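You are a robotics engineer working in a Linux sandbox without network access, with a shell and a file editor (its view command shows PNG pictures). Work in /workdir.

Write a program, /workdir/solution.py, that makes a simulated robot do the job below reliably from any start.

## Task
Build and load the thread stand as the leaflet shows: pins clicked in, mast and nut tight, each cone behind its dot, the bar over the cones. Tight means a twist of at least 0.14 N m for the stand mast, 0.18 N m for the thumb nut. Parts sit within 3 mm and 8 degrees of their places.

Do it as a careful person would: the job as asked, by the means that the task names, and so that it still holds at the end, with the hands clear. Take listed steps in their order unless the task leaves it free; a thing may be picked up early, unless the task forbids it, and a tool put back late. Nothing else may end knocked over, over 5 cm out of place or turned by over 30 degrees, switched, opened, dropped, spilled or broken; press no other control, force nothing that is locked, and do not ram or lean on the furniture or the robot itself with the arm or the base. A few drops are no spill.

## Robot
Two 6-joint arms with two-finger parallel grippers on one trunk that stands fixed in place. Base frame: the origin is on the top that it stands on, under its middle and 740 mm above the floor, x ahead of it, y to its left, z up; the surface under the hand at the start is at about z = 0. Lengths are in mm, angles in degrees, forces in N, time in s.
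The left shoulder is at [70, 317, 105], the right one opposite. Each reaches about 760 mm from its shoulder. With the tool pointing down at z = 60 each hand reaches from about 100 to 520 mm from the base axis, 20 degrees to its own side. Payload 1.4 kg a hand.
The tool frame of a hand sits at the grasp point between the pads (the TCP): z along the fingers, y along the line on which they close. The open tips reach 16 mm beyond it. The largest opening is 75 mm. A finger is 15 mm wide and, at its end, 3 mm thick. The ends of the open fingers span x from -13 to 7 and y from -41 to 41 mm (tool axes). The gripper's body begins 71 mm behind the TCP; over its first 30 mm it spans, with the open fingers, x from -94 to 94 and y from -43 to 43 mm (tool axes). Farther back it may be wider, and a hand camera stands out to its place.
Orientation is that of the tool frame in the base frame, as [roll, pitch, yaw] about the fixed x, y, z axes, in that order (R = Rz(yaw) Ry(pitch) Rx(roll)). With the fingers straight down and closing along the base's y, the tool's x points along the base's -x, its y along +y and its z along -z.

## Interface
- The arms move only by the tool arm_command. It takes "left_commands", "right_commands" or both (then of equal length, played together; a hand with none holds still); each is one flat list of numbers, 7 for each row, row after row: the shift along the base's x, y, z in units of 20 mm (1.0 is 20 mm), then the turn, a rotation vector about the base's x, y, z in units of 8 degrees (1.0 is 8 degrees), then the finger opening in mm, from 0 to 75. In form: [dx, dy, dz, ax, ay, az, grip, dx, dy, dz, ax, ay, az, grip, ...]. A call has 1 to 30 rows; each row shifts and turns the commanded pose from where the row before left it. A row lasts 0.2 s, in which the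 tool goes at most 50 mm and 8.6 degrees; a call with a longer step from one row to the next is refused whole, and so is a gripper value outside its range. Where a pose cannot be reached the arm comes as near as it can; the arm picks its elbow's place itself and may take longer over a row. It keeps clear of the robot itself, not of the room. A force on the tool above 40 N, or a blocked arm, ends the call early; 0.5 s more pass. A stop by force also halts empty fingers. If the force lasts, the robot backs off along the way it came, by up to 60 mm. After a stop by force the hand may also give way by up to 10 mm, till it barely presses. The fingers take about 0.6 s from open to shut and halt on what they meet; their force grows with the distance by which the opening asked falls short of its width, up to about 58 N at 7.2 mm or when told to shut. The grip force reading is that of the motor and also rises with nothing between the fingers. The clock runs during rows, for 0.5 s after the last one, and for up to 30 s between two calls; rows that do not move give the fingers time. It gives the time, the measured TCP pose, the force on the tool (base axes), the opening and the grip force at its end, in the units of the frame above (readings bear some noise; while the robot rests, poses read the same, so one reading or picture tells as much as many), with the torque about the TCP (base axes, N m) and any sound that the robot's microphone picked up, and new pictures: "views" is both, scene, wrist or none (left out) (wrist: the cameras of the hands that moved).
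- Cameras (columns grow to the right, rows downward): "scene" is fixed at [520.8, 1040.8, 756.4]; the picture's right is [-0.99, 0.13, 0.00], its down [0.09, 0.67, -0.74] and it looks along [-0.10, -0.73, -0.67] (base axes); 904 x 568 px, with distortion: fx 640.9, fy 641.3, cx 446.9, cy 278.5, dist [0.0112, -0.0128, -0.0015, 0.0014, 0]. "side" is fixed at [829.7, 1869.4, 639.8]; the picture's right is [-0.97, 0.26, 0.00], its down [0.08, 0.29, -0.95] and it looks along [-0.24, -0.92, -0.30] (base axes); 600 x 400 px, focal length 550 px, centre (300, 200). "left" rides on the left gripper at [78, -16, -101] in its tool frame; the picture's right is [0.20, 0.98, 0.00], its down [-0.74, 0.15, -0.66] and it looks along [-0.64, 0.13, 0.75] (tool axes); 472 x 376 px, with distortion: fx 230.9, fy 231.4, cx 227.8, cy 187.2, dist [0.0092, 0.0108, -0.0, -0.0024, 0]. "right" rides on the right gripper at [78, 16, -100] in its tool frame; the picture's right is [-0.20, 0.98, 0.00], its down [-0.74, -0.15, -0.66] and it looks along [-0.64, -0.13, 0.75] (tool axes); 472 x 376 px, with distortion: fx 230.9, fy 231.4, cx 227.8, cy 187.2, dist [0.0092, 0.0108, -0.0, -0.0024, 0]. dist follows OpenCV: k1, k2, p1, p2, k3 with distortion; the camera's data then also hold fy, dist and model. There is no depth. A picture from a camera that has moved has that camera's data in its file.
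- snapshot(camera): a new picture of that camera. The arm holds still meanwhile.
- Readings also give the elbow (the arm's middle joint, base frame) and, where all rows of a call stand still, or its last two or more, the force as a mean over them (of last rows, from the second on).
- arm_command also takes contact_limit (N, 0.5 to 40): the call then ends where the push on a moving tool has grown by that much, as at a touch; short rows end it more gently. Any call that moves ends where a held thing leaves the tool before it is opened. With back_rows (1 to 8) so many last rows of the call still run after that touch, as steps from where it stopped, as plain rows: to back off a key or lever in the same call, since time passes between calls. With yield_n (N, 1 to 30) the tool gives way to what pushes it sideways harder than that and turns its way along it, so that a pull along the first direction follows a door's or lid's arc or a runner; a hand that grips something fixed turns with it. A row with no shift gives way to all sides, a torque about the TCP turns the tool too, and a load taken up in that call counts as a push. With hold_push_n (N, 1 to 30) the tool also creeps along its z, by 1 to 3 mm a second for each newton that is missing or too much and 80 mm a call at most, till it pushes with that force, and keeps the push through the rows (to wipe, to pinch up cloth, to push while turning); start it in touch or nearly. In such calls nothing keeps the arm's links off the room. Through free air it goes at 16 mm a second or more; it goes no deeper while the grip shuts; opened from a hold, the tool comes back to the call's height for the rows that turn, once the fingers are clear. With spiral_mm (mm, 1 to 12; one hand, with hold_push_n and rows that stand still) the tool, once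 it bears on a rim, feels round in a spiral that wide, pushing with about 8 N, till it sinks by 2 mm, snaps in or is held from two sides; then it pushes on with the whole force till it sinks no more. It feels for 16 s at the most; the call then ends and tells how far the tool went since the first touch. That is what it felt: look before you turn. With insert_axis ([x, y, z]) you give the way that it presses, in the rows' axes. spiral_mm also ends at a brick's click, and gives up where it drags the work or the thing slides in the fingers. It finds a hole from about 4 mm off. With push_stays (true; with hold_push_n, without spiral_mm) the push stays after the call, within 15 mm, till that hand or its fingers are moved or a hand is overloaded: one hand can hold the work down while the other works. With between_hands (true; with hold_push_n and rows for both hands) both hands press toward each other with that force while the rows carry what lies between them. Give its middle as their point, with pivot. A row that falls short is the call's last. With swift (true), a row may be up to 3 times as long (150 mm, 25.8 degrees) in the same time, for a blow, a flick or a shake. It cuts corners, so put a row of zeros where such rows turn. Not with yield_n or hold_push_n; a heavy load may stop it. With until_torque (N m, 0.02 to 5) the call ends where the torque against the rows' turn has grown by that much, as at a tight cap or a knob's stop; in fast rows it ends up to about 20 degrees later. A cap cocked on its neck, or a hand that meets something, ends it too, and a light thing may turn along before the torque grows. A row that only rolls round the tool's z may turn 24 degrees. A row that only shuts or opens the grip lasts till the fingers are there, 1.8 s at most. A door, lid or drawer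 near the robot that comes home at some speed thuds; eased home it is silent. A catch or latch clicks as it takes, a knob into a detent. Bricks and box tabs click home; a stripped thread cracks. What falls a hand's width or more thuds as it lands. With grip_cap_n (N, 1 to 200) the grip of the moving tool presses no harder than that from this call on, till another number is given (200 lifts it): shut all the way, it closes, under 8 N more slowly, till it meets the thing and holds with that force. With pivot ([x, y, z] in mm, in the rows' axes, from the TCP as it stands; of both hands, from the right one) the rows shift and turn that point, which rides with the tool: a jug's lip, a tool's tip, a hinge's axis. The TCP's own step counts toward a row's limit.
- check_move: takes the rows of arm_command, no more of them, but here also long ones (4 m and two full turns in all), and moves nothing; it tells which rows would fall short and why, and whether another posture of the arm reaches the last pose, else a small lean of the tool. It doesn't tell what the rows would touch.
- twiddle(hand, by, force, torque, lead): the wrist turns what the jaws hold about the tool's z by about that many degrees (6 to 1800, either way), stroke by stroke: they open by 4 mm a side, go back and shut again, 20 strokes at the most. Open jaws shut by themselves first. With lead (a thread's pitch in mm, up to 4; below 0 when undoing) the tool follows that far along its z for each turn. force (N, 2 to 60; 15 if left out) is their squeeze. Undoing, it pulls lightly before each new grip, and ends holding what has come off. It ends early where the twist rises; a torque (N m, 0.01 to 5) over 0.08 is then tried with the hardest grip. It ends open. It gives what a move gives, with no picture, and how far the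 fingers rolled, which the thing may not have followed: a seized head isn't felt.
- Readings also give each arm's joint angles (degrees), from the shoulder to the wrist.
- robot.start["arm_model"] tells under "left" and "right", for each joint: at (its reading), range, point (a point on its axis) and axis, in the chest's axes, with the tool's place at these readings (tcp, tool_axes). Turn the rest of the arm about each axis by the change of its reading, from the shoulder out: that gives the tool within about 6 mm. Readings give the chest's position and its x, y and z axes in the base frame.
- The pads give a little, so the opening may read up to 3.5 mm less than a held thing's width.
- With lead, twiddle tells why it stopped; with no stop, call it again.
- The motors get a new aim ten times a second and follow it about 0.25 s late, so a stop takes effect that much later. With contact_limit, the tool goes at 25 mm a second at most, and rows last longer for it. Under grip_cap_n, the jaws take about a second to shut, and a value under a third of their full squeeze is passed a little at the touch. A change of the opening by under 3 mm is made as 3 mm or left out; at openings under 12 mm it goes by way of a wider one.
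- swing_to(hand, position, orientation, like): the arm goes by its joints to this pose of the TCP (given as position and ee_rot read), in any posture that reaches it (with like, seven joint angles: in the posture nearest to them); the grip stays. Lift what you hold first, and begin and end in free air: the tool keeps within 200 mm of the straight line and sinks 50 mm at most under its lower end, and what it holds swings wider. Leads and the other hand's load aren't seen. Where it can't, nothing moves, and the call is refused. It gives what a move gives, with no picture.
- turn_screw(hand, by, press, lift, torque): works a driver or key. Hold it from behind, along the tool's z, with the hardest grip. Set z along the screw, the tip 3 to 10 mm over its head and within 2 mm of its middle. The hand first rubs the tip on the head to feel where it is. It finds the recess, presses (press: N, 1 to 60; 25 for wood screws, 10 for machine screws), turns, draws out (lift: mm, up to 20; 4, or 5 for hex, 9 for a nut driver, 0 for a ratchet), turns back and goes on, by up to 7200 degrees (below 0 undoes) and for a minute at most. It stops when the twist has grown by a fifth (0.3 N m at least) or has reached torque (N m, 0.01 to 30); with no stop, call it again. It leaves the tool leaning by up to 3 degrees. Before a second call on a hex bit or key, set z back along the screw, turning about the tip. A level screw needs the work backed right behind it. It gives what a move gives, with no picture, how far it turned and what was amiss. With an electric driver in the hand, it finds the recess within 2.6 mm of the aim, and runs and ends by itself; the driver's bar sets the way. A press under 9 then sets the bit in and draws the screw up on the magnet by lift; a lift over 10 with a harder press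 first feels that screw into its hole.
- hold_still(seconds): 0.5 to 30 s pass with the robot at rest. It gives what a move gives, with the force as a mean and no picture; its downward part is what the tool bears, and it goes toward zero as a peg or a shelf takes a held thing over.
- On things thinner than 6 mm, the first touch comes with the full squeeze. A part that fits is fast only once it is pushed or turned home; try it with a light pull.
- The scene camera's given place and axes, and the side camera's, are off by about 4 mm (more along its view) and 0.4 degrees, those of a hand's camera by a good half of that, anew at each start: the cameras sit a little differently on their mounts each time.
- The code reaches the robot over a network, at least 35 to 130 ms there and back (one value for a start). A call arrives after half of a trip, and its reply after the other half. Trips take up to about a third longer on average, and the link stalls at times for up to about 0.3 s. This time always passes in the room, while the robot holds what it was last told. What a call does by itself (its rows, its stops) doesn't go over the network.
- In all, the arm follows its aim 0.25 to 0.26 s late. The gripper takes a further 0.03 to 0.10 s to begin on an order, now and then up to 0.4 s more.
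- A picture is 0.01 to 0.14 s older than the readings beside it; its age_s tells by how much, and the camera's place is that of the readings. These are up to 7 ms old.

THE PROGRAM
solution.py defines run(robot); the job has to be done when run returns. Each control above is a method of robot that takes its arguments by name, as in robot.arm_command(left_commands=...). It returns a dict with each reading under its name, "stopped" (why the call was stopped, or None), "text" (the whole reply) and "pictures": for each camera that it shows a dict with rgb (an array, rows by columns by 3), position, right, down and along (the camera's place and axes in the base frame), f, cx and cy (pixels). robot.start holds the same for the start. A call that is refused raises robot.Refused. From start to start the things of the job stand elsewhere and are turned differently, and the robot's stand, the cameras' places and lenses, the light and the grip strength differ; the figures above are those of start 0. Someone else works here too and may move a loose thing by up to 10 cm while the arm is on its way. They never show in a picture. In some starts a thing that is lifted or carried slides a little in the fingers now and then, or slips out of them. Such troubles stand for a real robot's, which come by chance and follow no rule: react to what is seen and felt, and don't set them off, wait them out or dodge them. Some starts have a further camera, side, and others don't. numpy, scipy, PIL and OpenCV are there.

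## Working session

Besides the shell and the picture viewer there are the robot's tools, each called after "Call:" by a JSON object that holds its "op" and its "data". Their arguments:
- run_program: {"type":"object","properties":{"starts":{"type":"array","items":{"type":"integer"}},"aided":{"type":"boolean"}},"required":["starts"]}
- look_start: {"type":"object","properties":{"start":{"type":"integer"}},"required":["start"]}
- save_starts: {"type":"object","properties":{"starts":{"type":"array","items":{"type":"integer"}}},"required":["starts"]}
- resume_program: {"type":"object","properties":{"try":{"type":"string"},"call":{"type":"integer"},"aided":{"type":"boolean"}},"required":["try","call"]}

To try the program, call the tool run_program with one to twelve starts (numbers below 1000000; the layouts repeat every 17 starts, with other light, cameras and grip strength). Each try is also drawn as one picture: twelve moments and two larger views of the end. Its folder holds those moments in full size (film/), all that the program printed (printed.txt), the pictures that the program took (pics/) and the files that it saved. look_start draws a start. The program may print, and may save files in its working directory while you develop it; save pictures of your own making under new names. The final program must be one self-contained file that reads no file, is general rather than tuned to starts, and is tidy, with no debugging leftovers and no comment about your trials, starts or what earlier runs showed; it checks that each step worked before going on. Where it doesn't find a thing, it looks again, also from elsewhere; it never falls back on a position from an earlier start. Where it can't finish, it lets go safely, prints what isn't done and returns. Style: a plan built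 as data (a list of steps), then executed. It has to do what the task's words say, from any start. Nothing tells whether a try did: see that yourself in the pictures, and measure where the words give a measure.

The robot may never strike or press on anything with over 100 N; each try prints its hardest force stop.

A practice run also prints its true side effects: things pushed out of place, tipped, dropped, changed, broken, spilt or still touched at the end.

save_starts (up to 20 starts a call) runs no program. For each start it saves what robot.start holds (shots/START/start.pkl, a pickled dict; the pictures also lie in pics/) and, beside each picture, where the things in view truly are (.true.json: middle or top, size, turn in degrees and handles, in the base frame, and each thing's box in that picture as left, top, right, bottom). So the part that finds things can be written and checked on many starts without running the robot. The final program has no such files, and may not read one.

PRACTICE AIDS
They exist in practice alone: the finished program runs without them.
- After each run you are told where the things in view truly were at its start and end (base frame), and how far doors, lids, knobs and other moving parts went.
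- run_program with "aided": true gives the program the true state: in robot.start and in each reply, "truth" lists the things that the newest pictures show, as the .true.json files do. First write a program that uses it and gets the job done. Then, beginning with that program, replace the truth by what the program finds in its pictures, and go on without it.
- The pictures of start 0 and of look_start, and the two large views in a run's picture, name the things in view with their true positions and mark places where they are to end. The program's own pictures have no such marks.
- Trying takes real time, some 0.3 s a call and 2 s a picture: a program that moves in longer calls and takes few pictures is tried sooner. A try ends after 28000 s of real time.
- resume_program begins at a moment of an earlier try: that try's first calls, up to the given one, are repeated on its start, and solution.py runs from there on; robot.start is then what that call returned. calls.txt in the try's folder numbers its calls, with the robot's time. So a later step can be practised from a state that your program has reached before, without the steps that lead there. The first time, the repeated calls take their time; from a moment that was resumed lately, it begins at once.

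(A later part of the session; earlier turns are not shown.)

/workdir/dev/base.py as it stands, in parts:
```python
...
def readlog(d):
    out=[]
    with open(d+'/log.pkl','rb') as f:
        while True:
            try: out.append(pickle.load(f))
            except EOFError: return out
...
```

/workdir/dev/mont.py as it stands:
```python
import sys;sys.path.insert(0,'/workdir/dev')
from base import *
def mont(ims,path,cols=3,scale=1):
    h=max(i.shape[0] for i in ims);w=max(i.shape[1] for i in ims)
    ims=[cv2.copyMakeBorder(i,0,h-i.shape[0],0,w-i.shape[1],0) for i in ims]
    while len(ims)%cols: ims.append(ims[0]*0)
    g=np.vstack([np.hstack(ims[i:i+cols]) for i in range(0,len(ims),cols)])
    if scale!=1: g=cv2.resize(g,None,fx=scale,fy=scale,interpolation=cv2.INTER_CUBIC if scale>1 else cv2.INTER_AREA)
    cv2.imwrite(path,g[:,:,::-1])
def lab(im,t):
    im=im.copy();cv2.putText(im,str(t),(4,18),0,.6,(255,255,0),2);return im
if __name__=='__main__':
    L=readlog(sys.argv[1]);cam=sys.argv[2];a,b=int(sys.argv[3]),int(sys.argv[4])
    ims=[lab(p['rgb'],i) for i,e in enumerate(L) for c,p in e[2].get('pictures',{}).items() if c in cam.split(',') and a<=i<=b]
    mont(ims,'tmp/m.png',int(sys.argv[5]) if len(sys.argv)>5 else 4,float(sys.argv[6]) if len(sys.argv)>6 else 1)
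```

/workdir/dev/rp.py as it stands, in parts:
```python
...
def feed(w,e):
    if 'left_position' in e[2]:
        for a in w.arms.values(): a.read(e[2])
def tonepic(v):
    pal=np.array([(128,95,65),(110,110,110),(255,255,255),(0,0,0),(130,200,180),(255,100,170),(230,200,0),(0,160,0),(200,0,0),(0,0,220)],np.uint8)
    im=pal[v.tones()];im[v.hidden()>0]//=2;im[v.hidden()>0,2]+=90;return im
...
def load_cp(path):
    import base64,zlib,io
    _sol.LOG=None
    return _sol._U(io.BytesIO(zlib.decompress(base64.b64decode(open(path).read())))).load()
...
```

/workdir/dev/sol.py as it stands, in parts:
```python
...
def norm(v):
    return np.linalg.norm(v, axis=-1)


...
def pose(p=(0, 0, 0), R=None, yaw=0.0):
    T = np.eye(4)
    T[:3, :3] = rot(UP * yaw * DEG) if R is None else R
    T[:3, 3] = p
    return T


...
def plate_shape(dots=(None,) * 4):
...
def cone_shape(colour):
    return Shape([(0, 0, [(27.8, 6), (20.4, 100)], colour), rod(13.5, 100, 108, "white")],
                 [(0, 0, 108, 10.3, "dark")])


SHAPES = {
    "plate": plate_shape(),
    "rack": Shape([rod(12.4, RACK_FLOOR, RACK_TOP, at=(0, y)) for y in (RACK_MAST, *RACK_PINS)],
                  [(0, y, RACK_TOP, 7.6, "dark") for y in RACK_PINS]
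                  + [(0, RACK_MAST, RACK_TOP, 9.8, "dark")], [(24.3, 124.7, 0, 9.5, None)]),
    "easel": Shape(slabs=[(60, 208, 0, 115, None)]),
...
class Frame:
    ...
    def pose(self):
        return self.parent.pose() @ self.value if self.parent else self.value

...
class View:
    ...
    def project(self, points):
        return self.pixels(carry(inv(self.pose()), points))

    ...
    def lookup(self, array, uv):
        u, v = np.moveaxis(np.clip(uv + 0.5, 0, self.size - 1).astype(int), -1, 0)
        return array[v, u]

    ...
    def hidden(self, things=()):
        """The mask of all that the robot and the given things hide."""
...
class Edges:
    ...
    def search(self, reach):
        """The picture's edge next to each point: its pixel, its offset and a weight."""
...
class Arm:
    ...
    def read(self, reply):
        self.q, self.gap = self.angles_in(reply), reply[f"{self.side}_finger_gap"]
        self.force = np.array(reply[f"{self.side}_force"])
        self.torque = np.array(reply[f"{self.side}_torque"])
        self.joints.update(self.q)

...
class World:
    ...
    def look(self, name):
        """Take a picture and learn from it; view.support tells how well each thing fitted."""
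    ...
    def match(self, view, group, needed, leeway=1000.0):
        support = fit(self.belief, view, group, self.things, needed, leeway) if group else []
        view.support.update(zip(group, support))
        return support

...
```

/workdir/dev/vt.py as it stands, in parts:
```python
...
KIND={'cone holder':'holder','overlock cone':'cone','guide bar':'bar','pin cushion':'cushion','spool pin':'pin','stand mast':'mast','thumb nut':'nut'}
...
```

Call:
{"op": "run_program", "data": {"starts": [0,1,2,3,5,6,8,9,11,13,14,16], "aided": true}}

```text
start 0: the program ran to its end; ended at 333 s after 247 calls; force stops 0; side effects: none; picture: runs/029_start0/film.png
truly, at the start (base frame, mm): cone holder middle [445.0, 404.0, 20.0], turned -130.0 degrees; overlock cone middle [318.0, -1.0, 54.0], turned -139.0 degrees; cone holder middle [398.0, 628.0, 20.0], turned -33.0 degrees; overlock cone middle [222.0, 66.0, 54.0], turned -161.0 degrees; cone holder middle [634.0, 375.0, 20.0], turned -45.0 degrees; overlock cone middle [260.0, -102.0, 54.0], turned -154.0 degrees; cone holder middle [609.0, 518.0, 20.0], turned 154.0 degrees; overlock cone middle [128.0, 20.0, 54.0], turned -123.0 degrees; guide bar middle [126.0, 183.0, 5.0], turned -129.0 degrees; pin cushion middle [752.0, 439.0, 17.0], turned 7.0 degrees; spool pin middle [414.0, 479.0, 51.0], turned -143.0 degrees; spool pin middle [376.0, 450.0, 51.0], turned -143.0 degrees; spool pin middle [338.0, 421.0, 51.0], turned -143.0 degrees; spool pin middle [299.0, 392.0, 51.0], turned -143.0 degrees; stand mast middle [255.0, 358.0, 103.0], turned -143.0 degrees; thumb nut middle [347.0, 316.0, 9.0], turned -27.0 degrees
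truly, at the end (base frame, mm): cone holder middle [492.0, 364.0, 30.0], turned -164.0 degrees; overlock cone middle [318.0, -2.0, 54.0], turned -139.0 degrees; cone holder middle [446.0, 553.0, 20.0], turned -41.0 degrees; overlock cone middle [221.0, 67.0, 54.0], turned -162.0 degrees; cone holder middle [634.0, 375.0, 20.0], turned -45.0 degrees; overlock cone middle [258.0, -100.0, 54.0], turned -155.0 degrees; cone holder middle [609.0, 518.0, 20.0], turned 154.0 degrees; overlock cone middle [313.0, 48.0, 35.0], turned -98.0 degrees; guide bar middle [126.0, 183.0, 5.0], turned -129.0 degrees; pin cushion middle [752.0, 439.0, 17.0], turned 7.0 degrees; spool pin middle [413.0, 479.0, 51.0], turned -143.0 degrees; spool pin middle [375.0, 450.0, 51.0], turned -143.0 degrees; spool pin middle [452.0, 458.0, 6.0], turned -67.0 degrees; spool pin middle [440.0, 368.0, 6.0], turned -131.0 degrees; stand mast middle [246.0, 407.0, 17.0], turned -136.0 degrees; thumb nut middle [363.0, 311.0, 9.0], turned -26.0 degrees

start 1: the program ran to its end; ended at 376 s after 270 calls; force stops 0; side effects: none; picture: runs/029_start1/film.png
truly, at the start (base frame, mm): cone holder middle [459.0, 161.0, 20.0], turned -58.0 degrees; overlock cone middle [429.0, -355.0, 54.0], turned -110.0 degrees; cone holder middle [169.0, -30.0, 20.0], turned 58.0 degrees; overlock cone middle [328.0, -342.0, 54.0], turned -10.0 degrees; cone holder middle [642.0, 208.0, 20.0], turned 44.0 degrees; overlock cone middle [526.0, -469.0, 54.0], turned -69.0 degrees; cone holder middle [149.0, 177.0, 20.0], turned -143.0 degrees; overlock cone middle [329.0, -438.0, 54.0], turned -106.0 degrees; guide bar middle [187.0, -247.0, 5.0], turned -92.0 degrees; pin cushion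 middle [201.0, 67.0, 17.0], turned 5.0 degrees; spool pin middle [308.0, 161.0, 51.0], turned -98.0 degrees; spool pin middle [301.0, 113.0, 51.0], turned -98.0 degrees; spool pin middle [295.0, 66.0, 51.0], turned -98.0 degrees; spool pin middle [289.0, 18.0, 51.0], turned -98.0 degrees; stand mast middle [281.0, -37.0, 103.0], turned -98.0 degrees; thumb nut middle [282.0, -126.0, 9.0], turned -72.0 degrees
truly, at the end (base frame, mm): cone holder middle [459.0, 161.0, 20.0], turned -58.0 degrees; overlock cone middle [477.0, -414.0, 24.0], turned -93.0 degrees; cone holder middle [177.0, -34.0, 20.0], turned 54.0 degrees; overlock cone middle [333.0, -123.0, 31.0], turned 160.0 degrees; cone holder middle [642.0, 208.0, 20.0], turned 44.0 degrees; overlock cone middle [526.0, -469.0, 54.0], turned -69.0 degrees; cone holder middle [152.0, 180.0, 20.0], turned -143.0 degrees; overlock cone middle [329.0, -438.0, 54.0], turned -106.0 degrees; guide bar middle [212.0, -242.0, 5.0], turned -83.0 degrees; pin cushion middle [207.0, 66.0, 17.0], turned 5.0 degrees; spool pin middle [307.0, 160.0, 51.0], turned -98.0 degrees; spool pin middle [301.0, 113.0, 51.0], turned -98.0 degrees; spool pin middle [367.0, 107.0, 6.0], turned -88.0 degrees; spool pin middle [315.0, -96.0, 6.0], turned 104.0 degrees; stand mast middle [466.0, -92.0, 24.0], turned -127.0 degrees; thumb nut middle [288.0, -84.0, 11.0], turned -173.0 degrees

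start 2: the program ran to its end; ended at 362 s after 268 calls; force stops 0; side effects: none; picture: runs/029_start2/film.png
truly, at the start (base frame, mm): cone holder middle [163.0, 63.0, 20.0], turned 41.0 degrees; overlock cone middle [443.0, -399.0, 54.0], turned -102.0 degrees; cone holder middle [376.0, 267.0, 20.0], turned -22.0 degrees; overlock cone middle [338.0, -405.0, 54.0], turned -117.0 degrees; cone holder middle [538.0, 300.0, 20.0], turned -117.0 degrees; overlock cone middle [470.0, -503.0, 54.0], turned -56.0 degrees; cone holder middle [472.0, 124.0, 20.0], turned -67.0 degrees; overlock cone middle [379.0, -496.0, 54.0], turned -75.0 degrees; guide bar middle [253.0, -398.0, 5.0], turned -99.0 degrees; pin cushion middle [194.0, 163.0, 17.0], turned 149.0 degrees; spool pin middle [313.0, 143.0, 51.0], turned -101.0 degrees; spool pin middle [304.0, 96.0, 51.0], turned -101.0 degrees; spool pin middle [295.0, 49.0, 51.0], turned -101.0 degrees; spool pin middle [287.0, 2.0, 51.0], turned -101.0 degrees; stand mast middle [276.0, -53.0, 103.0], turned -101.0 degrees; thumb nut middle [315.0, -142.0, 9.0], turned -124.0 degrees
truly, at the end (base frame, mm): cone holder middle [306.0, -14.0, 41.0], turned 33.0 degrees; overlock cone middle [524.0, -236.0, 56.0], turned -82.0 degrees; cone holder middle [376.0, 267.0, 20.0], turned -22.0 degrees; overlock cone middle [338.0, -405.0, 54.0], turned -117.0 degrees; cone holder middle [544.0, 199.0, 20.0], turned -86.0 degrees; overlock cone middle [484.0, -420.0, 24.0], turned -8.0 degrees; cone holder middle [472.0, 124.0, 20.0], turned -67.0 degrees; overlock cone middle [379.0, -496.0, 54.0], turned -75.0 degrees; guide bar middle [253.0, -395.0, 5.0], turned -98.0 degrees; pin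 cushion middle [186.0, 151.0, 17.0], turned 154.0 degrees; spool pin middle [313.0, 143.0, 51.0], turned -101.0 degrees; spool pin middle [304.0, 96.0, 51.0], turned -101.0 degrees; spool pin middle [337.0, -50.0, 6.0], turned 25.0 degrees; spool pin middle [295.0, -168.0, 6.0], turned -153.0 degrees; stand mast middle [370.0, -110.0, 25.0], turned 71.0 degrees; thumb nut middle [339.0, -126.0, 14.0], turned -141.0 degrees

start 3: the program ran to its end; ended at 312 s after 226 calls; force stops 0; side effects: none; picture: runs/029_start3/film.png
truly, at the start (base frame, mm): cone holder middle [305.0, 410.0, 20.0], turned 8.0 degrees; overlock cone middle [466.0, -304.0, 54.0], turned -100.0 degrees; cone holder middle [290.0, 301.0, 20.0], turned 11.0 degrees; overlock cone middle [357.0, -273.0, 54.0], turned -92.0 degrees; cone holder middle [477.0, 321.0, 20.0], turned -105.0 degrees; overlock cone middle [515.0, -409.0, 54.0], turned -90.0 degrees; cone holder middle [486.0, 204.0, 20.0], turned 158.0 degrees; overlock cone middle [403.0, -417.0, 54.0], turned 41.0 degrees; guide bar middle [231.0, -255.0, 5.0], turned -100.0 degrees; pin cushion middle [310.0, 201.0, 17.0], turned 125.0 degrees; spool pin middle [230.0, 197.0, 51.0], turned -93.0 degrees; spool pin middle [227.0, 150.0, 51.0], turned -93.0 degrees; spool pin middle [224.0, 102.0, 51.0], turned -93.0 degrees; spool pin middle [221.0, 54.0, 51.0], turned -93.0 degrees; stand mast middle [218.0, -2.0, 103.0], turned -93.0 degrees; thumb nut middle [305.0, -99.0, 9.0], turned -102.0 degrees
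truly, at the end (base frame, mm): cone holder middle [305.0, 410.0, 20.0], turned 8.0 degrees; overlock cone middle [466.0, -304.0, 54.0], turned -100.0 degrees; cone holder middle [327.0, 282.0, 20.0], turned -3.0 degrees; overlock cone middle [357.0, -273.0, 54.0], turned -92.0 degrees; cone holder middle [477.0, 321.0, 20.0], turned -105.0 degrees; overlock cone middle [469.0, -384.0, 54.0], turned -93.0 degrees; cone holder middle [464.0, 51.0, 36.0], turned 135.0 degrees; overlock cone middle [304.0, -418.0, 54.0], turned 44.0 degrees; guide bar middle [265.0, -194.0, 5.0], turned -99.0 degrees; pin cushion middle [364.0, 86.0, 33.0], turned 101.0 degrees; spool pin middle [230.0, 197.0, 51.0], turned -93.0 degrees; spool pin middle [227.0, 149.0, 51.0], turned -93.0 degrees; spool pin middle [92.0, 73.0, 6.0], turned -163.0 degrees; spool pin middle [343.0, -5.0, 17.0], turned -74.0 degrees; stand mast middle [398.0, -71.0, 38.0], turned -130.0 degrees; thumb nut middle [223.0, -177.0, 14.0], turned -23.0 degrees

start 5: the program ran to its end; ended at 364 s after 265 calls; force stops 0; side effects: none; picture: runs/029_start5/film.png
truly, at the start (base frame, mm): cone holder middle [169.0, -78.0, 20.0], turned 17.0 degrees; overlock cone middle [569.0, -320.0, 54.0], turned -79.0 degrees; cone holder middle [218.0, 361.0, 20.0], turned 58.0 degrees; overlock cone middle [388.0, -347.0, 54.0], turned -101.0 degrees; cone holder middle [422.0, 201.0, 20.0], turned 60.0 degrees; overlock cone middle [460.0, -487.0, 54.0], turned -125.0 degrees; cone holder middle [371.0, 302.0, 20.0], turned 164.0 degrees; overlock cone middle [339.0, -455.0, 54.0], turned -106.0 degrees; guide bar middle [233.0, -324.0, 5.0], turned -85.0 degrees; pin cushion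 middle [206.0, 103.0, 17.0], turned -180.0 degrees; spool pin middle [295.0, 196.0, 51.0], turned -96.0 degrees; spool pin middle [290.0, 149.0, 51.0], turned -96.0 degrees; spool pin middle [285.0, 101.0, 51.0], turned -96.0 degrees; spool pin middle [279.0, 53.0, 51.0], turned -96.0 degrees; stand mast middle [273.0, -3.0, 103.0], turned -96.0 degrees; thumb nut middle [265.0, -98.0, 9.0], turned -80.0 degrees
truly, at the end (base frame, mm): cone holder middle [163.0, -40.0, 20.0], turned 108.0 degrees; overlock cone middle [554.0, -256.0, 54.0], turned -94.0 degrees; cone holder middle [218.0, 361.0, 20.0], turned 58.0 degrees; overlock cone middle [388.0, -347.0, 54.0], turned -101.0 degrees; cone holder middle [398.0, 121.0, 19.0], turned 137.0 degrees; overlock cone middle [476.0, -418.0, 54.0], turned -126.0 degrees; cone holder middle [371.0, 302.0, 20.0], turned 164.0 degrees; overlock cone middle [339.0, -455.0, 54.0], turned -106.0 degrees; guide bar middle [260.0, -329.0, 5.0], turned -81.0 degrees; pin cushion middle [333.0, 63.0, 19.0], turned 123.0 degrees; spool pin middle [295.0, 196.0, 51.0], turned -96.0 degrees; spool pin middle [289.0, 148.0, 51.0], turned -96.0 degrees; spool pin middle [438.0, 5.0, 22.0], turned -109.0 degrees; spool pin middle [312.0, 15.0, 14.0], turned 106.0 degrees; stand mast middle [448.0, -137.0, 30.0], turned -136.0 degrees; thumb nut middle [303.0, -48.0, 9.0], turned -140.0 degrees

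start 6: the program ran to its end; ended at 374 s after 264 calls; force stops 0; side effects: none; picture: runs/029_start6/film.png
truly, at the start (base frame, mm): cone holder middle [419.0, 292.0, 20.0], turned -39.0 degrees; overlock cone middle [546.0, -251.0, 54.0], turned -72.0 degrees; cone holder middle [451.0, 402.0, 20.0], turned -113.0 degrees; overlock cone middle [344.0, -224.0, 54.0], turned -101.0 degrees; cone holder middle [518.0, 318.0, 20.0], turned 176.0 degrees; overlock cone middle [581.0, -357.0, 54.0], turned 34.0 degrees; cone holder middle [318.0, 442.0, 20.0], turned -102.0 degrees; overlock cone middle [396.0, -378.0, 54.0], turned 159.0 degrees; guide bar middle [257.0, -223.0, 5.0], turned -88.0 degrees; pin cushion middle [236.0, 309.0, 17.0], turned -133.0 degrees; spool pin middle [149.0, 165.0, 51.0], turned -80.0 degrees; spool pin middle [157.0, 118.0, 51.0], turned -80.0 degrees; spool pin middle [166.0, 71.0, 51.0], turned -80.0 degrees; spool pin middle [175.0, 23.0, 51.0], turned -80.0 degrees; stand mast middle [185.0, -32.0, 103.0], turned -80.0 degrees; thumb nut middle [315.0, -97.0, 9.0], turned 172.0 degrees
truly, at the end (base frame, mm): cone holder middle [500.0, 256.0, 20.0], turned -37.0 degrees; overlock cone middle [525.0, -162.0, 54.0], turned -60.0 degrees; cone holder middle [451.0, 402.0, 20.0], turned -113.0 degrees; overlock cone middle [388.0, -257.0, 24.0], turned 24.0 degrees; cone holder middle [518.0, 318.0, 20.0], turned 176.0 degrees; overlock cone middle [581.0, -357.0, 54.0], turned 34.0 degrees; cone holder middle [324.0, 443.0, 20.0], turned -97.0 degrees; overlock cone middle [396.0, -378.0, 54.0], turned 159.0 degrees; guide bar middle [379.0, -119.0, 21.0], turned -64.0 degrees; pin cushion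 middle [325.0, 214.0, 17.0], turned -149.0 degrees; spool pin middle [201.0, 157.0, 12.0], turned -102.0 degrees; spool pin middle [158.0, 119.0, 51.0], turned -80.0 degrees; spool pin middle [166.0, 72.0, 51.0], turned -80.0 degrees; spool pin middle [175.0, 24.0, 51.0], turned -80.0 degrees; stand mast middle [185.0, -14.0, 102.0], turned -80.0 degrees; thumb nut middle [296.0, -70.0, 9.0], turned -43.0 degrees

start 8: the program ran to its end; ended at 380 s after 283 calls; force stops 0; side effects: none; picture: runs/029_start8/film.png
truly, at the start (base frame, mm): cone holder middle [274.0, 147.0, 20.0], turned 1.0 degrees; overlock cone middle [452.0, -244.0, 54.0], turned -85.0 degrees; cone holder middle [413.0, 436.0, 20.0], turned -77.0 degrees; overlock cone middle [345.0, -233.0, 54.0], turned -91.0 degrees; cone holder middle [591.0, 161.0, 20.0], turned -176.0 degrees; overlock cone middle [480.0, -376.0, 54.0], turned -92.0 degrees; cone holder middle [334.0, 328.0, 20.0], turned -54.0 degrees; overlock cone middle [347.0, -360.0, 54.0], turned -67.0 degrees; guide bar middle [252.0, -241.0, 5.0], turned 92.0 degrees; pin cushion middle [440.0, 278.0, 17.0], turned 134.0 degrees; spool pin middle [187.0, 140.0, 51.0], turned -100.0 degrees; spool pin middle [179.0, 93.0, 51.0], turned -100.0 degrees; spool pin middle [171.0, 46.0, 51.0], turned -100.0 degrees; spool pin middle [163.0, -2.0, 51.0], turned -100.0 degrees; stand mast middle [153.0, -57.0, 103.0], turned -100.0 degrees; thumb nut middle [304.0, -27.0, 9.0], turned -80.0 degrees
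truly, at the end (base frame, mm): cone holder middle [398.0, 125.0, 36.0], turned 8.0 degrees; overlock cone middle [447.0, -243.0, 54.0], turned -85.0 degrees; cone holder middle [450.0, 368.0, 20.0], turned -89.0 degrees; overlock cone middle [357.0, -60.0, 39.0], turned -145.0 degrees; cone holder middle [591.0, 161.0, 20.0], turned -176.0 degrees; overlock cone middle [480.0, -376.0, 54.0], turned -92.0 degrees; cone holder middle [334.0, 328.0, 20.0], turned -54.0 degrees; overlock cone middle [347.0, -360.0, 54.0], turned -67.0 degrees; guide bar middle [289.0, -204.0, 5.0], turned 85.0 degrees; pin cushion middle [440.0, 224.0, 17.0], turned 118.0 degrees; spool pin middle [-11.0, 86.0, 6.0], turned -157.0 degrees; spool pin middle [329.0, -25.0, 6.0], turned -152.0 degrees; spool pin middle [171.0, 46.0, 51.0], turned -100.0 degrees; spool pin middle [162.0, -1.0, 51.0], turned -100.0 degrees; stand mast middle [153.0, -56.0, 103.0], turned -104.0 degrees; thumb nut middle [320.0, -64.0, 15.0], turned -76.0 degrees

start 9: the program ran to its end; ended at 355 s after 239 calls; force stops 0; side effects: none; picture: runs/029_start9/film.png
truly, at the start (base frame, mm): cone holder middle [170.0, -14.0, 20.0], turned 32.0 degrees; overlock cone middle [440.0, -399.0, 54.0], turned -106.0 degrees; cone holder middle [503.0, 288.0, 20.0], turned 1.0 degrees; overlock cone middle [346.0, -378.0, 54.0], turned 100.0 degrees; cone holder middle [547.0, 112.0, 20.0], turned 16.0 degrees; overlock cone middle [537.0, -492.0, 54.0], turned -104.0 degrees; cone holder middle [453.0, 207.0, 20.0], turned -122.0 degrees; overlock cone middle [352.0, -527.0, 54.0], turned -128.0 degrees; guide bar middle [259.0, -350.0, 5.0], turned -89.0 degrees; pin cushion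 middle [378.0, 78.0, 17.0], turned -32.0 degrees; spool pin middle [268.0, 106.0, 51.0], turned -84.0 degrees; spool pin middle [274.0, 58.0, 51.0], turned -84.0 degrees; spool pin middle [279.0, 10.0, 51.0], turned -84.0 degrees; spool pin middle [285.0, -37.0, 51.0], turned -84.0 degrees; stand mast middle [291.0, -93.0, 103.0], turned -84.0 degrees; thumb nut middle [277.0, -159.0, 9.0], turned -115.0 degrees
truly, at the end (base frame, mm): cone holder middle [330.0, -85.0, 31.0], turned -18.0 degrees; overlock cone middle [441.0, -402.0, 54.0], turned -100.0 degrees; cone holder middle [503.0, 288.0, 20.0], turned 1.0 degrees; overlock cone middle [320.0, -400.0, 23.0], turned 36.0 degrees; cone holder middle [479.0, 138.0, 20.0], turned 11.0 degrees; overlock cone middle [537.0, -492.0, 54.0], turned -104.0 degrees; cone holder middle [453.0, 207.0, 20.0], turned -122.0 degrees; overlock cone middle [344.0, -516.0, 54.0], turned -128.0 degrees; guide bar middle [319.0, -305.0, 5.0], turned -59.0 degrees; pin cushion middle [319.0, 45.0, 19.0], turned -176.0 degrees; spool pin middle [308.0, 91.0, 13.0], turned 114.0 degrees; spool pin middle [274.0, 58.0, 51.0], turned -84.0 degrees; spool pin middle [279.0, 10.0, 51.0], turned -84.0 degrees; spool pin middle [372.0, -29.0, 22.0], turned -72.0 degrees; stand mast middle [451.0, -176.0, 30.0], turned -102.0 degrees; thumb nut middle [309.0, -131.0, 9.0], turned -151.0 degrees

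start 11: the program ran to its end; ended at 370 s after 252 calls; force stops 0; side effects: none; picture: runs/029_start11/film.png
truly, at the start (base frame, mm): cone holder middle [139.0, -9.0, 20.0], turned -107.0 degrees; overlock cone middle [459.0, -437.0, 54.0], turned -81.0 degrees; cone holder middle [415.0, 279.0, 20.0], turned -31.0 degrees; overlock cone middle [373.0, -445.0, 54.0], turned -91.0 degrees; cone holder middle [450.0, 74.0, 20.0], turned -97.0 degrees; overlock cone middle [577.0, -529.0, 54.0], turned -122.0 degrees; cone holder middle [171.0, 178.0, 20.0], turned -169.0 degrees; overlock cone middle [365.0, -528.0, 54.0], turned -58.0 degrees; guide bar middle [276.0, -410.0, 5.0], turned -95.0 degrees; pin cushion middle [430.0, 164.0, 17.0], turned -172.0 degrees; spool pin middle [272.0, 93.0, 51.0], turned -80.0 degrees; spool pin middle [280.0, 45.0, 51.0], turned -80.0 degrees; spool pin middle [289.0, -2.0, 51.0], turned -80.0 degrees; spool pin middle [297.0, -49.0, 51.0], turned -80.0 degrees; stand mast middle [307.0, -104.0, 103.0], turned -80.0 degrees; thumb nut middle [311.0, -179.0, 9.0], turned -120.0 degrees
truly, at the end (base frame, mm): cone holder middle [209.0, 11.0, 20.0], turned -110.0 degrees; overlock cone middle [459.0, -437.0, 54.0], turned -82.0 degrees; cone holder middle [415.0, 279.0, 20.0], turned -31.0 degrees; overlock cone middle [388.0, -425.0, 24.0], turned -14.0 degrees; cone holder middle [455.0, 72.0, 20.0], turned -100.0 degrees; overlock cone middle [577.0, -529.0, 54.0], turned -122.0 degrees; overlock cone middle [439.0, -489.0, 23.0], turned -132.0 degrees; guide bar middle [289.0, -403.0, 5.0], turned -90.0 degrees; pin cushion middle [373.0, 121.0, 17.0], turned -92.0 degrees;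 spool pin middle [470.0, 31.0, 6.0], turned -105.0 degrees; spool pin middle [416.0, -86.0, 22.0], turned -2.0 degrees; spool pin middle [289.0, -2.0, 51.0], turned -80.0 degrees; spool pin middle [297.0, -49.0, 51.0], turned -80.0 degrees; stand mast middle [409.0, -137.0, 35.0], turned -101.0 degrees; thumb nut middle [248.0, -165.0, 9.0], turned -122.0 degrees; stand base middle [420.0, -200.0, 21.0], turned -90.0 degrees

start 13: the program ran to its end; ended at 369 s after 252 calls; force stops 0; side effects: none; picture: runs/029_start13/film.png
truly, at the start (base frame, mm): cone holder middle [181.0, 242.0, 20.0], turned -132.0 degrees; overlock cone middle [461.0, -330.0, 54.0], turned -100.0 degrees; cone holder middle [183.0, -89.0, 20.0], turned -126.0 degrees; overlock cone middle [354.0, -360.0, 54.0], turned -110.0 degrees; cone holder middle [513.0, 166.0, 20.0], turned -89.0 degrees; overlock cone middle [557.0, -418.0, 54.0], turned -107.0 degrees; cone holder middle [389.0, 177.0, 20.0], turned -148.0 degrees; overlock cone middle [397.0, -460.0, 54.0], turned -91.0 degrees; guide bar middle [193.0, -311.0, 5.0], turned -92.0 degrees; pin cushion middle [406.0, 367.0, 17.0], turned 142.0 degrees; spool pin middle [287.0, 171.0, 51.0], turned -90.0 degrees; spool pin middle [287.0, 123.0, 51.0], turned -90.0 degrees; spool pin middle [288.0, 75.0, 51.0], turned -90.0 degrees; spool pin middle [288.0, 27.0, 51.0], turned -90.0 degrees; stand mast middle [289.0, -29.0, 103.0], turned -90.0 degrees; thumb nut middle [286.0, -222.0, 9.0], turned -71.0 degrees
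truly, at the end (base frame, mm): cone holder middle [221.0, 48.0, 20.0], turned -131.0 degrees; overlock cone middle [461.0, -330.0, 54.0], turned -100.0 degrees; cone holder middle [310.0, -106.0, 20.0], turned -177.0 degrees; overlock cone middle [380.0, -357.0, 24.0], turned 110.0 degrees; cone holder middle [513.0, 166.0, 20.0], turned -89.0 degrees; overlock cone middle [557.0, -418.0, 54.0], turned -107.0 degrees; cone holder middle [389.0, 177.0, 20.0], turned -148.0 degrees; overlock cone middle [457.0, -414.0, 54.0], turned -149.0 degrees; guide bar middle [193.0, -311.0, 5.0], turned -92.0 degrees; pin cushion middle [442.0, 189.0, 17.0], turned 110.0 degrees; spool pin middle [287.0, 171.0, 51.0], turned -90.0 degrees; spool pin middle [287.0, 123.0, 51.0], turned -90.0 degrees; spool pin middle [413.0, 13.0, 22.0], turned -95.0 degrees; spool pin middle [288.0, 27.0, 51.0], turned -89.0 degrees; stand mast middle [469.0, -103.0, 24.0], turned -135.0 degrees; thumb nut middle [324.0, -143.0, 14.0], turned -130.0 degrees

start 14: the program ran to its end; ended at 378 s after 270 calls; force stops 0; side effects: none; picture: runs/029_start14/film.png
truly, at the start (base frame, mm): cone holder middle [197.0, -9.0, 20.0], turned -150.0 degrees; overlock cone middle [464.0, -462.0, 54.0], turned -102.0 degrees; cone holder middle [125.0, 165.0, 20.0], turned 40.0 degrees; overlock cone middle [368.0, -452.0, 54.0], turned 109.0 degrees; cone holder middle [437.0, 69.0, 20.0], turned 134.0 degrees; overlock cone middle [438.0, -565.0, 54.0], turned -86.0 degrees; cone holder middle [609.0, 137.0, 20.0], turned 179.0 degrees; overlock cone middle [349.0, -549.0, 54.0], turned -107.0 degrees; guide bar middle [205.0, -416.0, 5.0], turned -83.0 degrees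; pin cushion middle [303.0, 217.0, 17.0], turned 23.0 degrees; spool pin middle [310.0, 104.0, 51.0], turned -91.0 degrees; spool pin middle [309.0, 56.0, 51.0], turned -91.0 degrees; spool pin middle [309.0, 8.0, 51.0], turned -91.0 degrees; spool pin middle [308.0, -40.0, 51.0], turned -91.0 degrees; stand mast middle [307.0, -96.0, 103.0], turned -91.0 degrees; thumb nut middle [303.0, -249.0, 9.0], turned -70.0 degrees
truly, at the end (base frame, mm): cone holder middle [220.0, 2.0, 20.0], turned -146.0 degrees; overlock cone middle [497.0, -416.0, 54.0], turned -46.0 degrees; cone holder middle [125.0, 165.0, 20.0], turned 40.0 degrees; overlock cone middle [368.0, -452.0, 54.0], turned 109.0 degrees; cone holder middle [509.0, -47.0, 28.0], turned 105.0 degrees; overlock cone middle [420.0, -508.0, 24.0], turned -110.0 degrees; cone holder middle [609.0, 137.0, 20.0], turned 179.0 degrees; overlock cone middle [349.0, -549.0, 54.0], turned -107.0 degrees; guide bar middle [276.0, -380.0, 5.0], turned -64.0 degrees; pin cushion middle [393.0, 74.0, 23.0], turned 10.0 degrees; spool pin middle [432.0, 19.0, 6.0], turned -141.0 degrees; spool pin middle [376.0, 56.0, 6.0], turned -80.0 degrees; spool pin middle [308.0, 7.0, 51.0], turned -91.0 degrees; spool pin middle [308.0, -41.0, 51.0], turned -91.0 degrees; stand mast middle [528.0, -187.0, 11.0], turned -166.0 degrees; thumb nut middle [412.0, -232.0, 30.0], turned -137.0 degrees

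start 16: the program ran to its end; ended at 323 s after 249 calls; force stops 0; side effects: none; picture: runs/029_start16/film.png
truly, at the start (base frame, mm): cone holder middle [182.0, -38.0, 20.0], turned 74.0 degrees; overlock cone middle [487.0, -329.0, 54.0], turned -97.0 degrees; cone holder middle [514.0, 216.0, 20.0], turned -62.0 degrees; overlock cone middle [346.0, -339.0, 54.0], turned -95.0 degrees; cone holder middle [429.0, 157.0, 20.0], turned 97.0 degrees; overlock cone middle [497.0, -437.0, 54.0], turned -104.0 degrees; cone holder middle [298.0, 340.0, 20.0], turned 119.0 degrees; overlock cone middle [357.0, -463.0, 54.0], turned 176.0 degrees; guide bar middle [226.0, -300.0, 5.0], turned -69.0 degrees; pin cushion middle [629.0, 287.0, 17.0], turned -122.0 degrees; spool pin middle [263.0, 216.0, 51.0], turned -88.0 degrees; spool pin middle [265.0, 168.0, 51.0], turned -88.0 degrees; spool pin middle [266.0, 120.0, 51.0], turned -88.0 degrees; spool pin middle [268.0, 72.0, 51.0], turned -88.0 degrees; stand mast middle [270.0, 16.0, 103.0], turned -88.0 degrees; thumb nut middle [322.0, -45.0, 9.0], turned -93.0 degrees
truly, at the end (base frame, mm): cone holder middle [197.0, -44.0, 20.0], turned 71.0 degrees; overlock cone middle [487.0, -329.0, 54.0], turned -97.0 degrees; cone holder middle [514.0, 216.0, 20.0], turned -62.0 degrees; overlock cone middle [346.0, -339.0, 54.0], turned -95.0 degrees; cone holder middle [471.0, 68.0, 36.0], turned 88.0 degrees; overlock cone middle [498.0, -419.0, 54.0], turned -107.0 degrees; cone holder middle [298.0, 340.0, 20.0], turned 119.0 degrees; overlock cone middle [401.0, -444.0, 54.0], turned -176.0 degrees; guide bar middle [172.0, -232.0, 5.0], turned -69.0 degrees; pin cushion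 middle [620.0, 285.0, 17.0], turned -122.0 degrees; spool pin middle [263.0, 215.0, 51.0], turned -88.0 degrees; spool pin middle [265.0, 167.0, 51.0], turned -88.0 degrees; spool pin middle [374.0, 107.0, 6.0], turned -84.0 degrees; spool pin middle [275.0, 50.0, 51.0], turned -89.0 degrees; stand mast middle [402.0, 6.0, 27.0], turned -86.0 degrees; thumb nut middle [324.0, -43.0, 9.0], turned -93.0 degrees
```

```bash
cd /workdir && export OMP_NUM_THREADS=1 && cat dev/vt.py | head -60; python3 - <<'E'
import sys;sys.path.insert(0,'dev')
from rp import *
L=readlog('runs/029_start1')
for e in L[18:30]:
    print(e[0],e[3],list(e[2].get('pictures',{})),len(e[2].get('truth',[])))
print([e[2]['truth'] for e in L if e[2].get('truth')][5][:2])
E
grep -c DROPPED runs/029_*/notes.txt; grep -h -e TROUBLE -e FAIL runs/029_*/notes.txt | cut -c1-120
```

```text
import sys;sys.path.insert(0,'/workdir/dev')
import json,glob,pickle,time
from sol import *
from base import readlog
from mont import mont,lab
np.set_printoptions(precision=2,suppress=True,linewidth=170)
KIND={'cone holder':'holder','overlock cone':'cone','guide bar':'bar','pin cushion':'cushion','spool pin':'pin','stand mast':'mast','thumb nut':'nut'}
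def truth(n):
    out=[]
    for f in glob.glob(f'/workdir/shots/{n}/pics/*.true.json'):
        for t in json.load(open(f))['things']:
            if not any(o['name']==t['name'] and norm(np.array(o['centre'])-t['centre'])<3 for o in out): out.append(t)
    return out
class H:
    def __init__(s,b,side,start):
        s.side=side;s.joints=Joints(b,side,s.rd(start));s.take(start)
        s.tool=Frame(b,s.joints,pose(),spread(3,3,3,3))
        s.mount=Frame(b,s.tool,inv(s.joints.pose())@camera_pose(start['pictures'][side]),spread(2,3.5,.25,.25))
    def rd(s,r): return inverse(s.side,pose(r[s.side+'_position'],Rotation.from_euler('xyz',r[s.side+'_ee_rot'],degrees=True).as_matrix()))[0]
    def take(s,r):
        s.q=s.rd(r);s.gap=r[s.side+'_finger_gap'];s.joints.update(s.q)
    def balls(s):
        T,p,a=forward(s.side,s.q);hb=hand_balls(s.side,s.gap)
        return np.vstack([np.c_[carry(s.tool.pose(),hb[:,:3]),hb[:,3]],link_balls(p,a,s.side)[0],foot_balls(s.side)])
def draw(view,things,scale=3,others=None,im=None):
    if im is None: im=cv2.resize(view.raw,None,fx=scale,fy=scale,interpolation=cv2.INTER_CUBIC)
    for t in things:
        e=Edges(view,[t],[o for o in (others or things) if o.shape])
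        if not len(e): continue
        uv=view.project(e.points());_,off,w=e.search(2)
        for p,o,ww in zip(uv,off,w):
            c=(0,255,0) if abs(o)<1.1 and ww>.3 else (255,0,255)
            cv2.circle(im,tuple(((p+.5)*scale-.5).round().astype(int).tolist()),1,c,-1)
    return im
def mkview(pic,name,hands,fixed):
    if name in hands:
        h=hands[name];o=hands['left' if name=='right' else 'right']
        v=View(pic,h.mount,np.vstack([o.balls(),POLE_BALLS]))
        v.cover([carry(h.tool.pose(),p) for p in hand_outlines(name,h.gap)])
    else:
        v=View(pic,fixed[name],np.vstack([h.balls() for h in hands.values()]+[POLE_BALLS]))
    v.raw=pic['rgb'];v.balance(np.ones(3));return v
def setup(start):
    b=Belief();hands={s:H(b,s,start) for s in SIGN}
    fixed={n:Frame(b,None,camera_pose(p),spread(4,6,.4,.4)) for n,p in start['pictures'].items() if n not in SIGN}
    return b,hands,fixed
snapshot 18 ['right'] 16
arm_command 19 [] 16
arm_command 20 [] 16
arm_command 21 [] 16
hold_still 22 [] 16
snapshot 23 ['right'] 16
arm_command 24 [] 16
snapshot 25 ['left'] 16
snapshot 26 ['scene'] 16
arm_command 27 [] 16
snapshot 28 ['right'] 16
snapshot 29 ['scene'] 16
[{'name': 'cone holder', 'centre': [459.0, 161.0, 20.0], 'size': [56.0, 53.0, 40.0], 'yaw': -58.0, 'tilt': 0, 'foot_top_z': [0.0, 40.0]}, {'name': 'overlock cone', 'centre': [429.0, -355.0, 54.0], 'size': [56.0, 56.0, 108.0], 'yaw': -110.0, 'tilt': 0, 'foot_top_z': [0.0, 108.0]}]
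runs/029_start0/notes.txt:8
runs/029_start1/notes.txt:10
runs/029_start11/notes.txt:9
runs/029_start13/notes.txt:9
runs/029_start14/notes.txt:10
runs/029_start16/notes.txt:9
runs/029_start2/notes.txt:10
runs/029_start3/notes.txt:8
runs/029_start5/notes.txt:10
runs/029_start6/notes.txt:8
runs/029_start8/notes.txt:8
runs/029_start9/notes.txt:8
#95 t136 TROUBLE there is no clear way for the left arm
#210 t280 TROUBLE no arm can bring the cushion to its place
#141 t208 TROUBLE the nut is not where it was
#166 t243 TROUBLE the left arm fell short (out of reach)
#85 t122 TROUBLE the bar is not where it was
#213 t292 TROUBLE the blue cone is not where it was
#220 t303 TROUBLE the nut is not where it was
#55 t100 TROUBLE the left hand does not get to its place
#226 t319 TROUBLE the holder is not where it was
#19 t35 TROUBLE the left arm does not reach that far
#226 t332 TROUBLE the nut is not where it was
#233 t344 TROUBLE the holder is not where it was
```

```bash
cd /workdir && export OMP_NUM_THREADS=1 && cat > tmp/t70.py <<'E'
"""collect drop samples from run 029 -> tmp/drops/*.pkl"""
import sys;sys.path.insert(0,'dev')
from rp import *
import os,re
os.makedirs('tmp/drops',exist_ok=True)
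for d in sorted(glob.glob('runs/029_start*')):
    L=readlog(d);N=open(d+'/notes.txt').read().split('\n');ev=[]
    for l in N:
        m=re.match(r'#(\d+) t\d+ (CARRY|DROPPED|CHECKPOINT|SAMPLE END) ?(.*)',l)
        if m: ev.append((int(m[1]),m[2],m[3]))
    known=[t for t in L[0][2]['truth']]
    for i,(n,k,x) in enumerate(ev):
        if k!='DROPPED' or ev[i+1][1]!='CHECKPOINT': continue
        kind=re.search('mast|pin|holder|cone|bar|nut|cushion',x)[0];n0,cp,end=ev[i-1][0],ev[i+1][0],ev[i+2][0]
        before=[t for e in L if e[3]<=n0 for t in e[2].get('truth',[]) if KIND.get(t['name'])==kind]
        after=[t for e in L if cp<=e[3]<=end for t in e[2].get('truth',[]) if KIND.get(t['name'])==kind]
        t=max(after[::-1],key=lambda t:min(norm(np.array(t['centre'])-b['centre'])+abs(t['tilt']-b['tilt'])*.1 for b in before))
        ent=[(e[0],e[1],{k:v for k,v in e[2].items() if k not in('truth',)},e[3]) for e in L if cp<e[3]<=end]
        name=f"{kind}_{d.split('start')[1]}_{cp}"
        pickle.dump(dict(cp=f'{d}/cp{cp}.txt',truth=t,log=ent,row=x),open(f'tmp/drops/{name}.pkl','wb'))
        print(name,np.array(t['centre']).astype(int),t['tilt'],t['foot_top_z'],end=' | ')
E
python3 tmp/t70.py | tr '|' '\n' | sed 's/^ //' | sort | awk '{printf "%s;  ", $0} NR%3==0{print ""}'
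```

```text
bar_11_238 [ 289 -403    5] 0 [0.0, 10.0] ;  bar_14_254 [ 276 -380    5] 180 [0.0, 10.0] ;  bar_1_125 [ 212 -242    5] 0 [0.0, 10.0] ;  
bar_2_177 [ 253 -395    5] 0 [0.0, 10.0] ;  bar_3_173 [ 265 -194    5] 0 [0.0, 10.0] ;  bar_5_97 [ 260 -329    5] 0 [0.0, 10.0] ;  
bar_6_212 [ 379 -119   21] 0 [16.0, 26.0] ;  bar_8_112 [ 289 -204    5] 0 [0.0, 10.0] ;  bar_9_134 [ 319 -305    5] 0 [0.0, 10.0] ;  
cone_0_151 [ 258 -100   54] 0 [0.0, 108.0] ;  cone_0_231 [313  48  35] 81 [-9.0, 79.0] ;  cone_11_128 [ 435 -486   24] 95 [-19.0, 68.0] ;  
cone_11_213 [ 388 -425   24] 95 [-11.0, 59.0] ;  cone_13_126 [ 457 -414   54] 0 [0.0, 108.0] ;  cone_13_99 [ 386 -359   24] 95 [-15.0, 64.0] ;  
cone_14_150 [ 420 -508   24] 95 [-19.0, 68.0] ;  cone_14_175 [ 497 -416   54] 0 [0.0, 108.0] ;  cone_16_104 [ 401 -444   54] 0 [0.0, 108.0] ;  
cone_16_183 [ 498 -419   54] 0 [0.0, 108.0] ;  cone_1_229 [ 477 -414   24] 95 [-18.0, 66.0] ;  cone_1_97 [ 333 -123   31] 86 [-9.0, 71.0] ;  
cone_2_100 [ 524 -236   56] 35 [-6.0, 119.0] ;  cone_2_203 [ 484 -420   24] 95 [-20.0, 68.0] ;  cone_3_147 [ 469 -384   54] 0 [0.0, 108.0] ;  
cone_5_123 [ 554 -256   54] 0 [0.0, 108.0] ;  cone_5_172 [ 476 -418   54] 0 [0.0, 108.0] ;  cone_6_125 [ 388 -257   24] 95 [-18.0, 67.0] ;  
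cone_6_99 [ 525 -162   54] 0 [0.0, 108.0] ;  cone_8_240 [357 -60  39] 96 [-5.0, 84.0] ;  cone_9_110 [ 316 -405   24] 95 [-8.0, 57.0] ;  
cone_9_160 [ 344 -516   54] 0 [0.0, 108.0] ;  cushion_11_161 [373 121  17] 180 [0.0, 33.0] ;  cushion_13_236 [442 189  17] 0 [0.0, 33.0] ;  
cushion_14_228 [393  74  23] 30 [-1.0, 47.0] ;  cushion_16_157 [620 285  17] 0 [0.0, 33.0] ;  cushion_1_203 [207  66  17] 0 [0.0, 33.0] ;  
cushion_2_153 [186 151  17] 0 [0.0, 33.0] ;  cushion_3_199 [364  86  33] 0 [16.0, 49.0] ;  cushion_5_249 [333  63  19] 128 [-8.0, 46.0] ;  
cushion_6_248 [325 214  17] 0 [0.0, 33.0] ;  cushion_8_187 [440 224  17] 0 [0.0, 33.0] ;  cushion_9_186 [319  45  19] 92 [-4.0, 42.0] ;  
holder_0_125 [446 553  20] 0 [0.0, 40.0] ;  holder_0_174 [492 364  30] 26 [-4.0, 64.0] ;  holder_11_102 [191 172  20] 0 [0.0, 40.0] ;  
holder_11_187 [209  11  20] 0 [0.0, 40.0] ;  holder_13_152 [ 310 -107   20] 0 [0.0, 40.0] ;  holder_13_209 [221  48  20] 0 [0.0, 40.0] ;  
holder_14_202 [509 -47  28] 19 [-2.0, 58.0] ;  holder_14_99 [220   2  20] 0 [0.0, 40.0] ;  holder_16_129 [197 -44  20] 0 [0.0, 40.0] ;  
holder_16_235 [471  68  36] 0 [16.0, 56.0] ;  holder_1_151 [177 -34  20] 0 [0.0, 40.0] ;  holder_1_256 [152 180  20] 0 [0.0, 40.0] ;  
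holder_2_126 [544 199  20] 0 [0.0, 40.0] ;  holder_2_254 [306 -14  41] 39 [2.0, 80.0] ;  holder_3_122 [327 282  20] 0 [0.0, 40.0] ;  
holder_3_96 [464  51  36] 0 [16.0, 56.0] ;  holder_5_197 [163 -40  20] 0 [0.0, 40.0] ;  holder_5_223 [398 121  19] 112 [-13.0, 51.0] ;  
holder_6_159 [324 443  20] 0 [0.0, 40.0] ;  holder_8_137 [398 125  36] 0 [16.0, 56.0] ;  holder_8_267 [450 368  20] 0 [0.0, 40.0] ;  
holder_9_212 [330 -85  31] 34 [-5.0, 67.0] ;  mast_0_23 [297 341  93] 0 [0.0, 185.0] ;  mast_11_22 [ 410 -134   36] 79 [4.0, 67.0] ;  
mast_13_24 [ 469 -103   24] 90 [6.0, 41.0] ;  mast_14_22 [ 528 -187   11] 88 [-9.0, 32.0] ;  mast_16_23 [402   6  27] 86 [6.0, 47.0] ;  
mast_1_22 [466 -92  24] 90 [9.0, 39.0] ;  mast_2_23 [ 370 -110   26] 85 [1.0, 51.0] ;  mast_3_22 [398 -71  38] 83 [10.0, 65.0] ;  
mast_5_23 [ 448 -137   30] 92 [12.0, 49.0] ;  mast_6_28 [185 -31 103] 0 [10.0, 195.0] ;  mast_9_34 [ 375 -116  109] 0 [16.0, 201.0] ;  
nut_0_199 [363 311   9] 0 [0.0, 18.0] ;  nut_13_182 [ 324 -143   14] 90 [-6.0, 33.0] ;  nut_14_124 [ 412 -232   30] 90 [10.0, 49.0] ;  
nut_16_208 [324 -43   9] 0 [0.0, 18.0] ;  nut_1_177 [288 -84  11] 22 [-5.0, 27.0] ;  nut_2_228 [ 340 -125   14] 90 [-6.0, 33.0] ;  
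nut_5_147 [303 -48   9] 180 [0.0, 18.0] ;  nut_6_185 [296 -70   9] 180 [0.0, 18.0] ;  nut_8_214 [320 -64  15] 147 [-3.0, 33.0] ;  
pin_0_48 [389 309   6] 90 [-2.0, 14.0] ;  pin_0_73 [480 378   6] 90 [-1.0, 13.0] ;  pin_11_48 [471  34   6] 90 [-2.0, 14.0] ;  
pin_11_74 [416 -86  22] 90 [14.0, 30.0] ;  pin_13_49 [413  13  22] 90 [15.0, 29.0] ;  pin_13_74 [288  27  51] 0 [10.0, 92.0] ;  
pin_14_48 [434  22   6] 90 [-2.0, 14.0] ;  pin_14_73 [371  57  11] 98 [-1.0, 22.0] ;  pin_16_47 [374 107   6] 90 [-1.0, 13.0] ;  
pin_16_71 [275  50  51] 0 [10.0, 92.0] ;  pin_1_47 [367 107   6] 90 [-1.0, 13.0] ;  pin_1_71 [316 -99   6] 90 [-2.0, 14.0] ;  
pin_2_48 [336 -50   6] 90 [-2.0, 15.0] ;  pin_2_74 [ 334 -149    6] 90 [-1.0, 13.0] ;  pin_3_46 [343  -5  17] 73 [-2.0, 36.0] ;  
pin_3_71 [92 73  6] 90 [-2.0, 14.0] ;  pin_5_48 [311  30  14] 78 [-1.0, 29.0] ;  pin_5_73 [438   5  22] 90 [16.0, 28.0] ;  
pin_6_74 [201 157  12] 99 [-2.0, 25.0] ;  pin_8_62 [324 -24   6] 90 [-2.0, 14.0] ;  pin_8_87 [-11  86   6] 90 [-2.0, 14.0] ;  
pin_9_59 [308  91  13] 102 [-1.0, 28.0] ;  pin_9_84 [377 -27  22] 90 [15.0, 29.0] ;  
```

```bash
cd /workdir && export OMP_NUM_THREADS=1 && cat > dev/drops.py <<'E'
"""drop samples: replayed views"""
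import sys;sys.path.insert(0,'/workdir/dev')
from rp import *
import sol,os
class Replay:
    Refused=KeyError
    def __init__(s): s.reply=None
    def snapshot(s,camera): return s.reply
def sample(name):
    """world, lost thing, views (close, then hand/scene pairs), truth"""
    c=f'/workdir/tmp/drops/{name}.cache';D=pickle.load(open(f'/workdir/tmp/drops/{name}.pkl','rb'))
    sol.DJob=sol.Job;sol.LOG=None
    w,_=load_cp('/workdir/'+D['cp']);w.robot=r=Replay();views=[]
    for t in w.things:
        t.shape=cone_shape(t.colour) if t.kind=='cone' else plate_shape(w.dots) if t.kind=='plate' else SHAPES[t.kind]
    for e in D['log']:
        if e[0]=='snapshot':
            r.reply=e[2];v=w.look(e[1]['camera']);v.raw=e[2]['pictures'][e[1]['camera']]['rgb'];v.name=e[1]['camera'];views.append(v)
        else: feed(w,e)
    return w,w.lost,views,D['truth']
def names(kind): return sorted(os.path.basename(f)[:-4] for f in glob.glob(f'/workdir/tmp/drops/{kind}_*.pkl'))
def crop(im,v,p,half=110,size=190):
    uv=v.project(np.array([p]))[0];d=norm(v.pose()[:3,3]-p);h=half*v.focal[0]/d
    M=np.array([[size/2/h,0,size/2-uv[0]*size/2/h],[0,size/2/h,size/2-uv[1]*size/2/h]])
    return cv2.warpAffine(im,M,(size,size),flags=cv2.INTER_LINEAR)
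def bestview(views,p):
    def m(v):
        uv=v.project(np.array([p]));edge=min(uv.min(),(v.size-uv).min())
        return (v.lookup(v.hidden(),uv)[0]==0)*min(edge/50,1)*v.focal[0]/norm(v.pose()[:3,3]-p)
    return max(views,key=m)
E
cat > tmp/t71.py <<'E'
import sys;sys.path.insert(0,'dev')
from drops import *
ims=[]
for n in [x for k in sys.argv[1].split(',') for x in (names(k) if '_' not in k else [k])]:
    w,t,V,tr=sample(n);p=np.array(tr['centre']);v=bestview(V,p);h=float(sys.argv[2])
    ims+=[lab(crop(v.raw,v,p,h),n),crop(tonepic(v),v,p,h)]
mont(ims,'tmp/m.png',8)
E
time python3 tmp/t71.py mast,pin_11_74,pin_13_49,pin_14_73,pin_16_71,pin_3_46,pin_5_48,pin_5_73,pin_6_74,pin_9_59 110
```

```text
real	0m26.399s
user	0m26.159s
sys	0m0.183s
```

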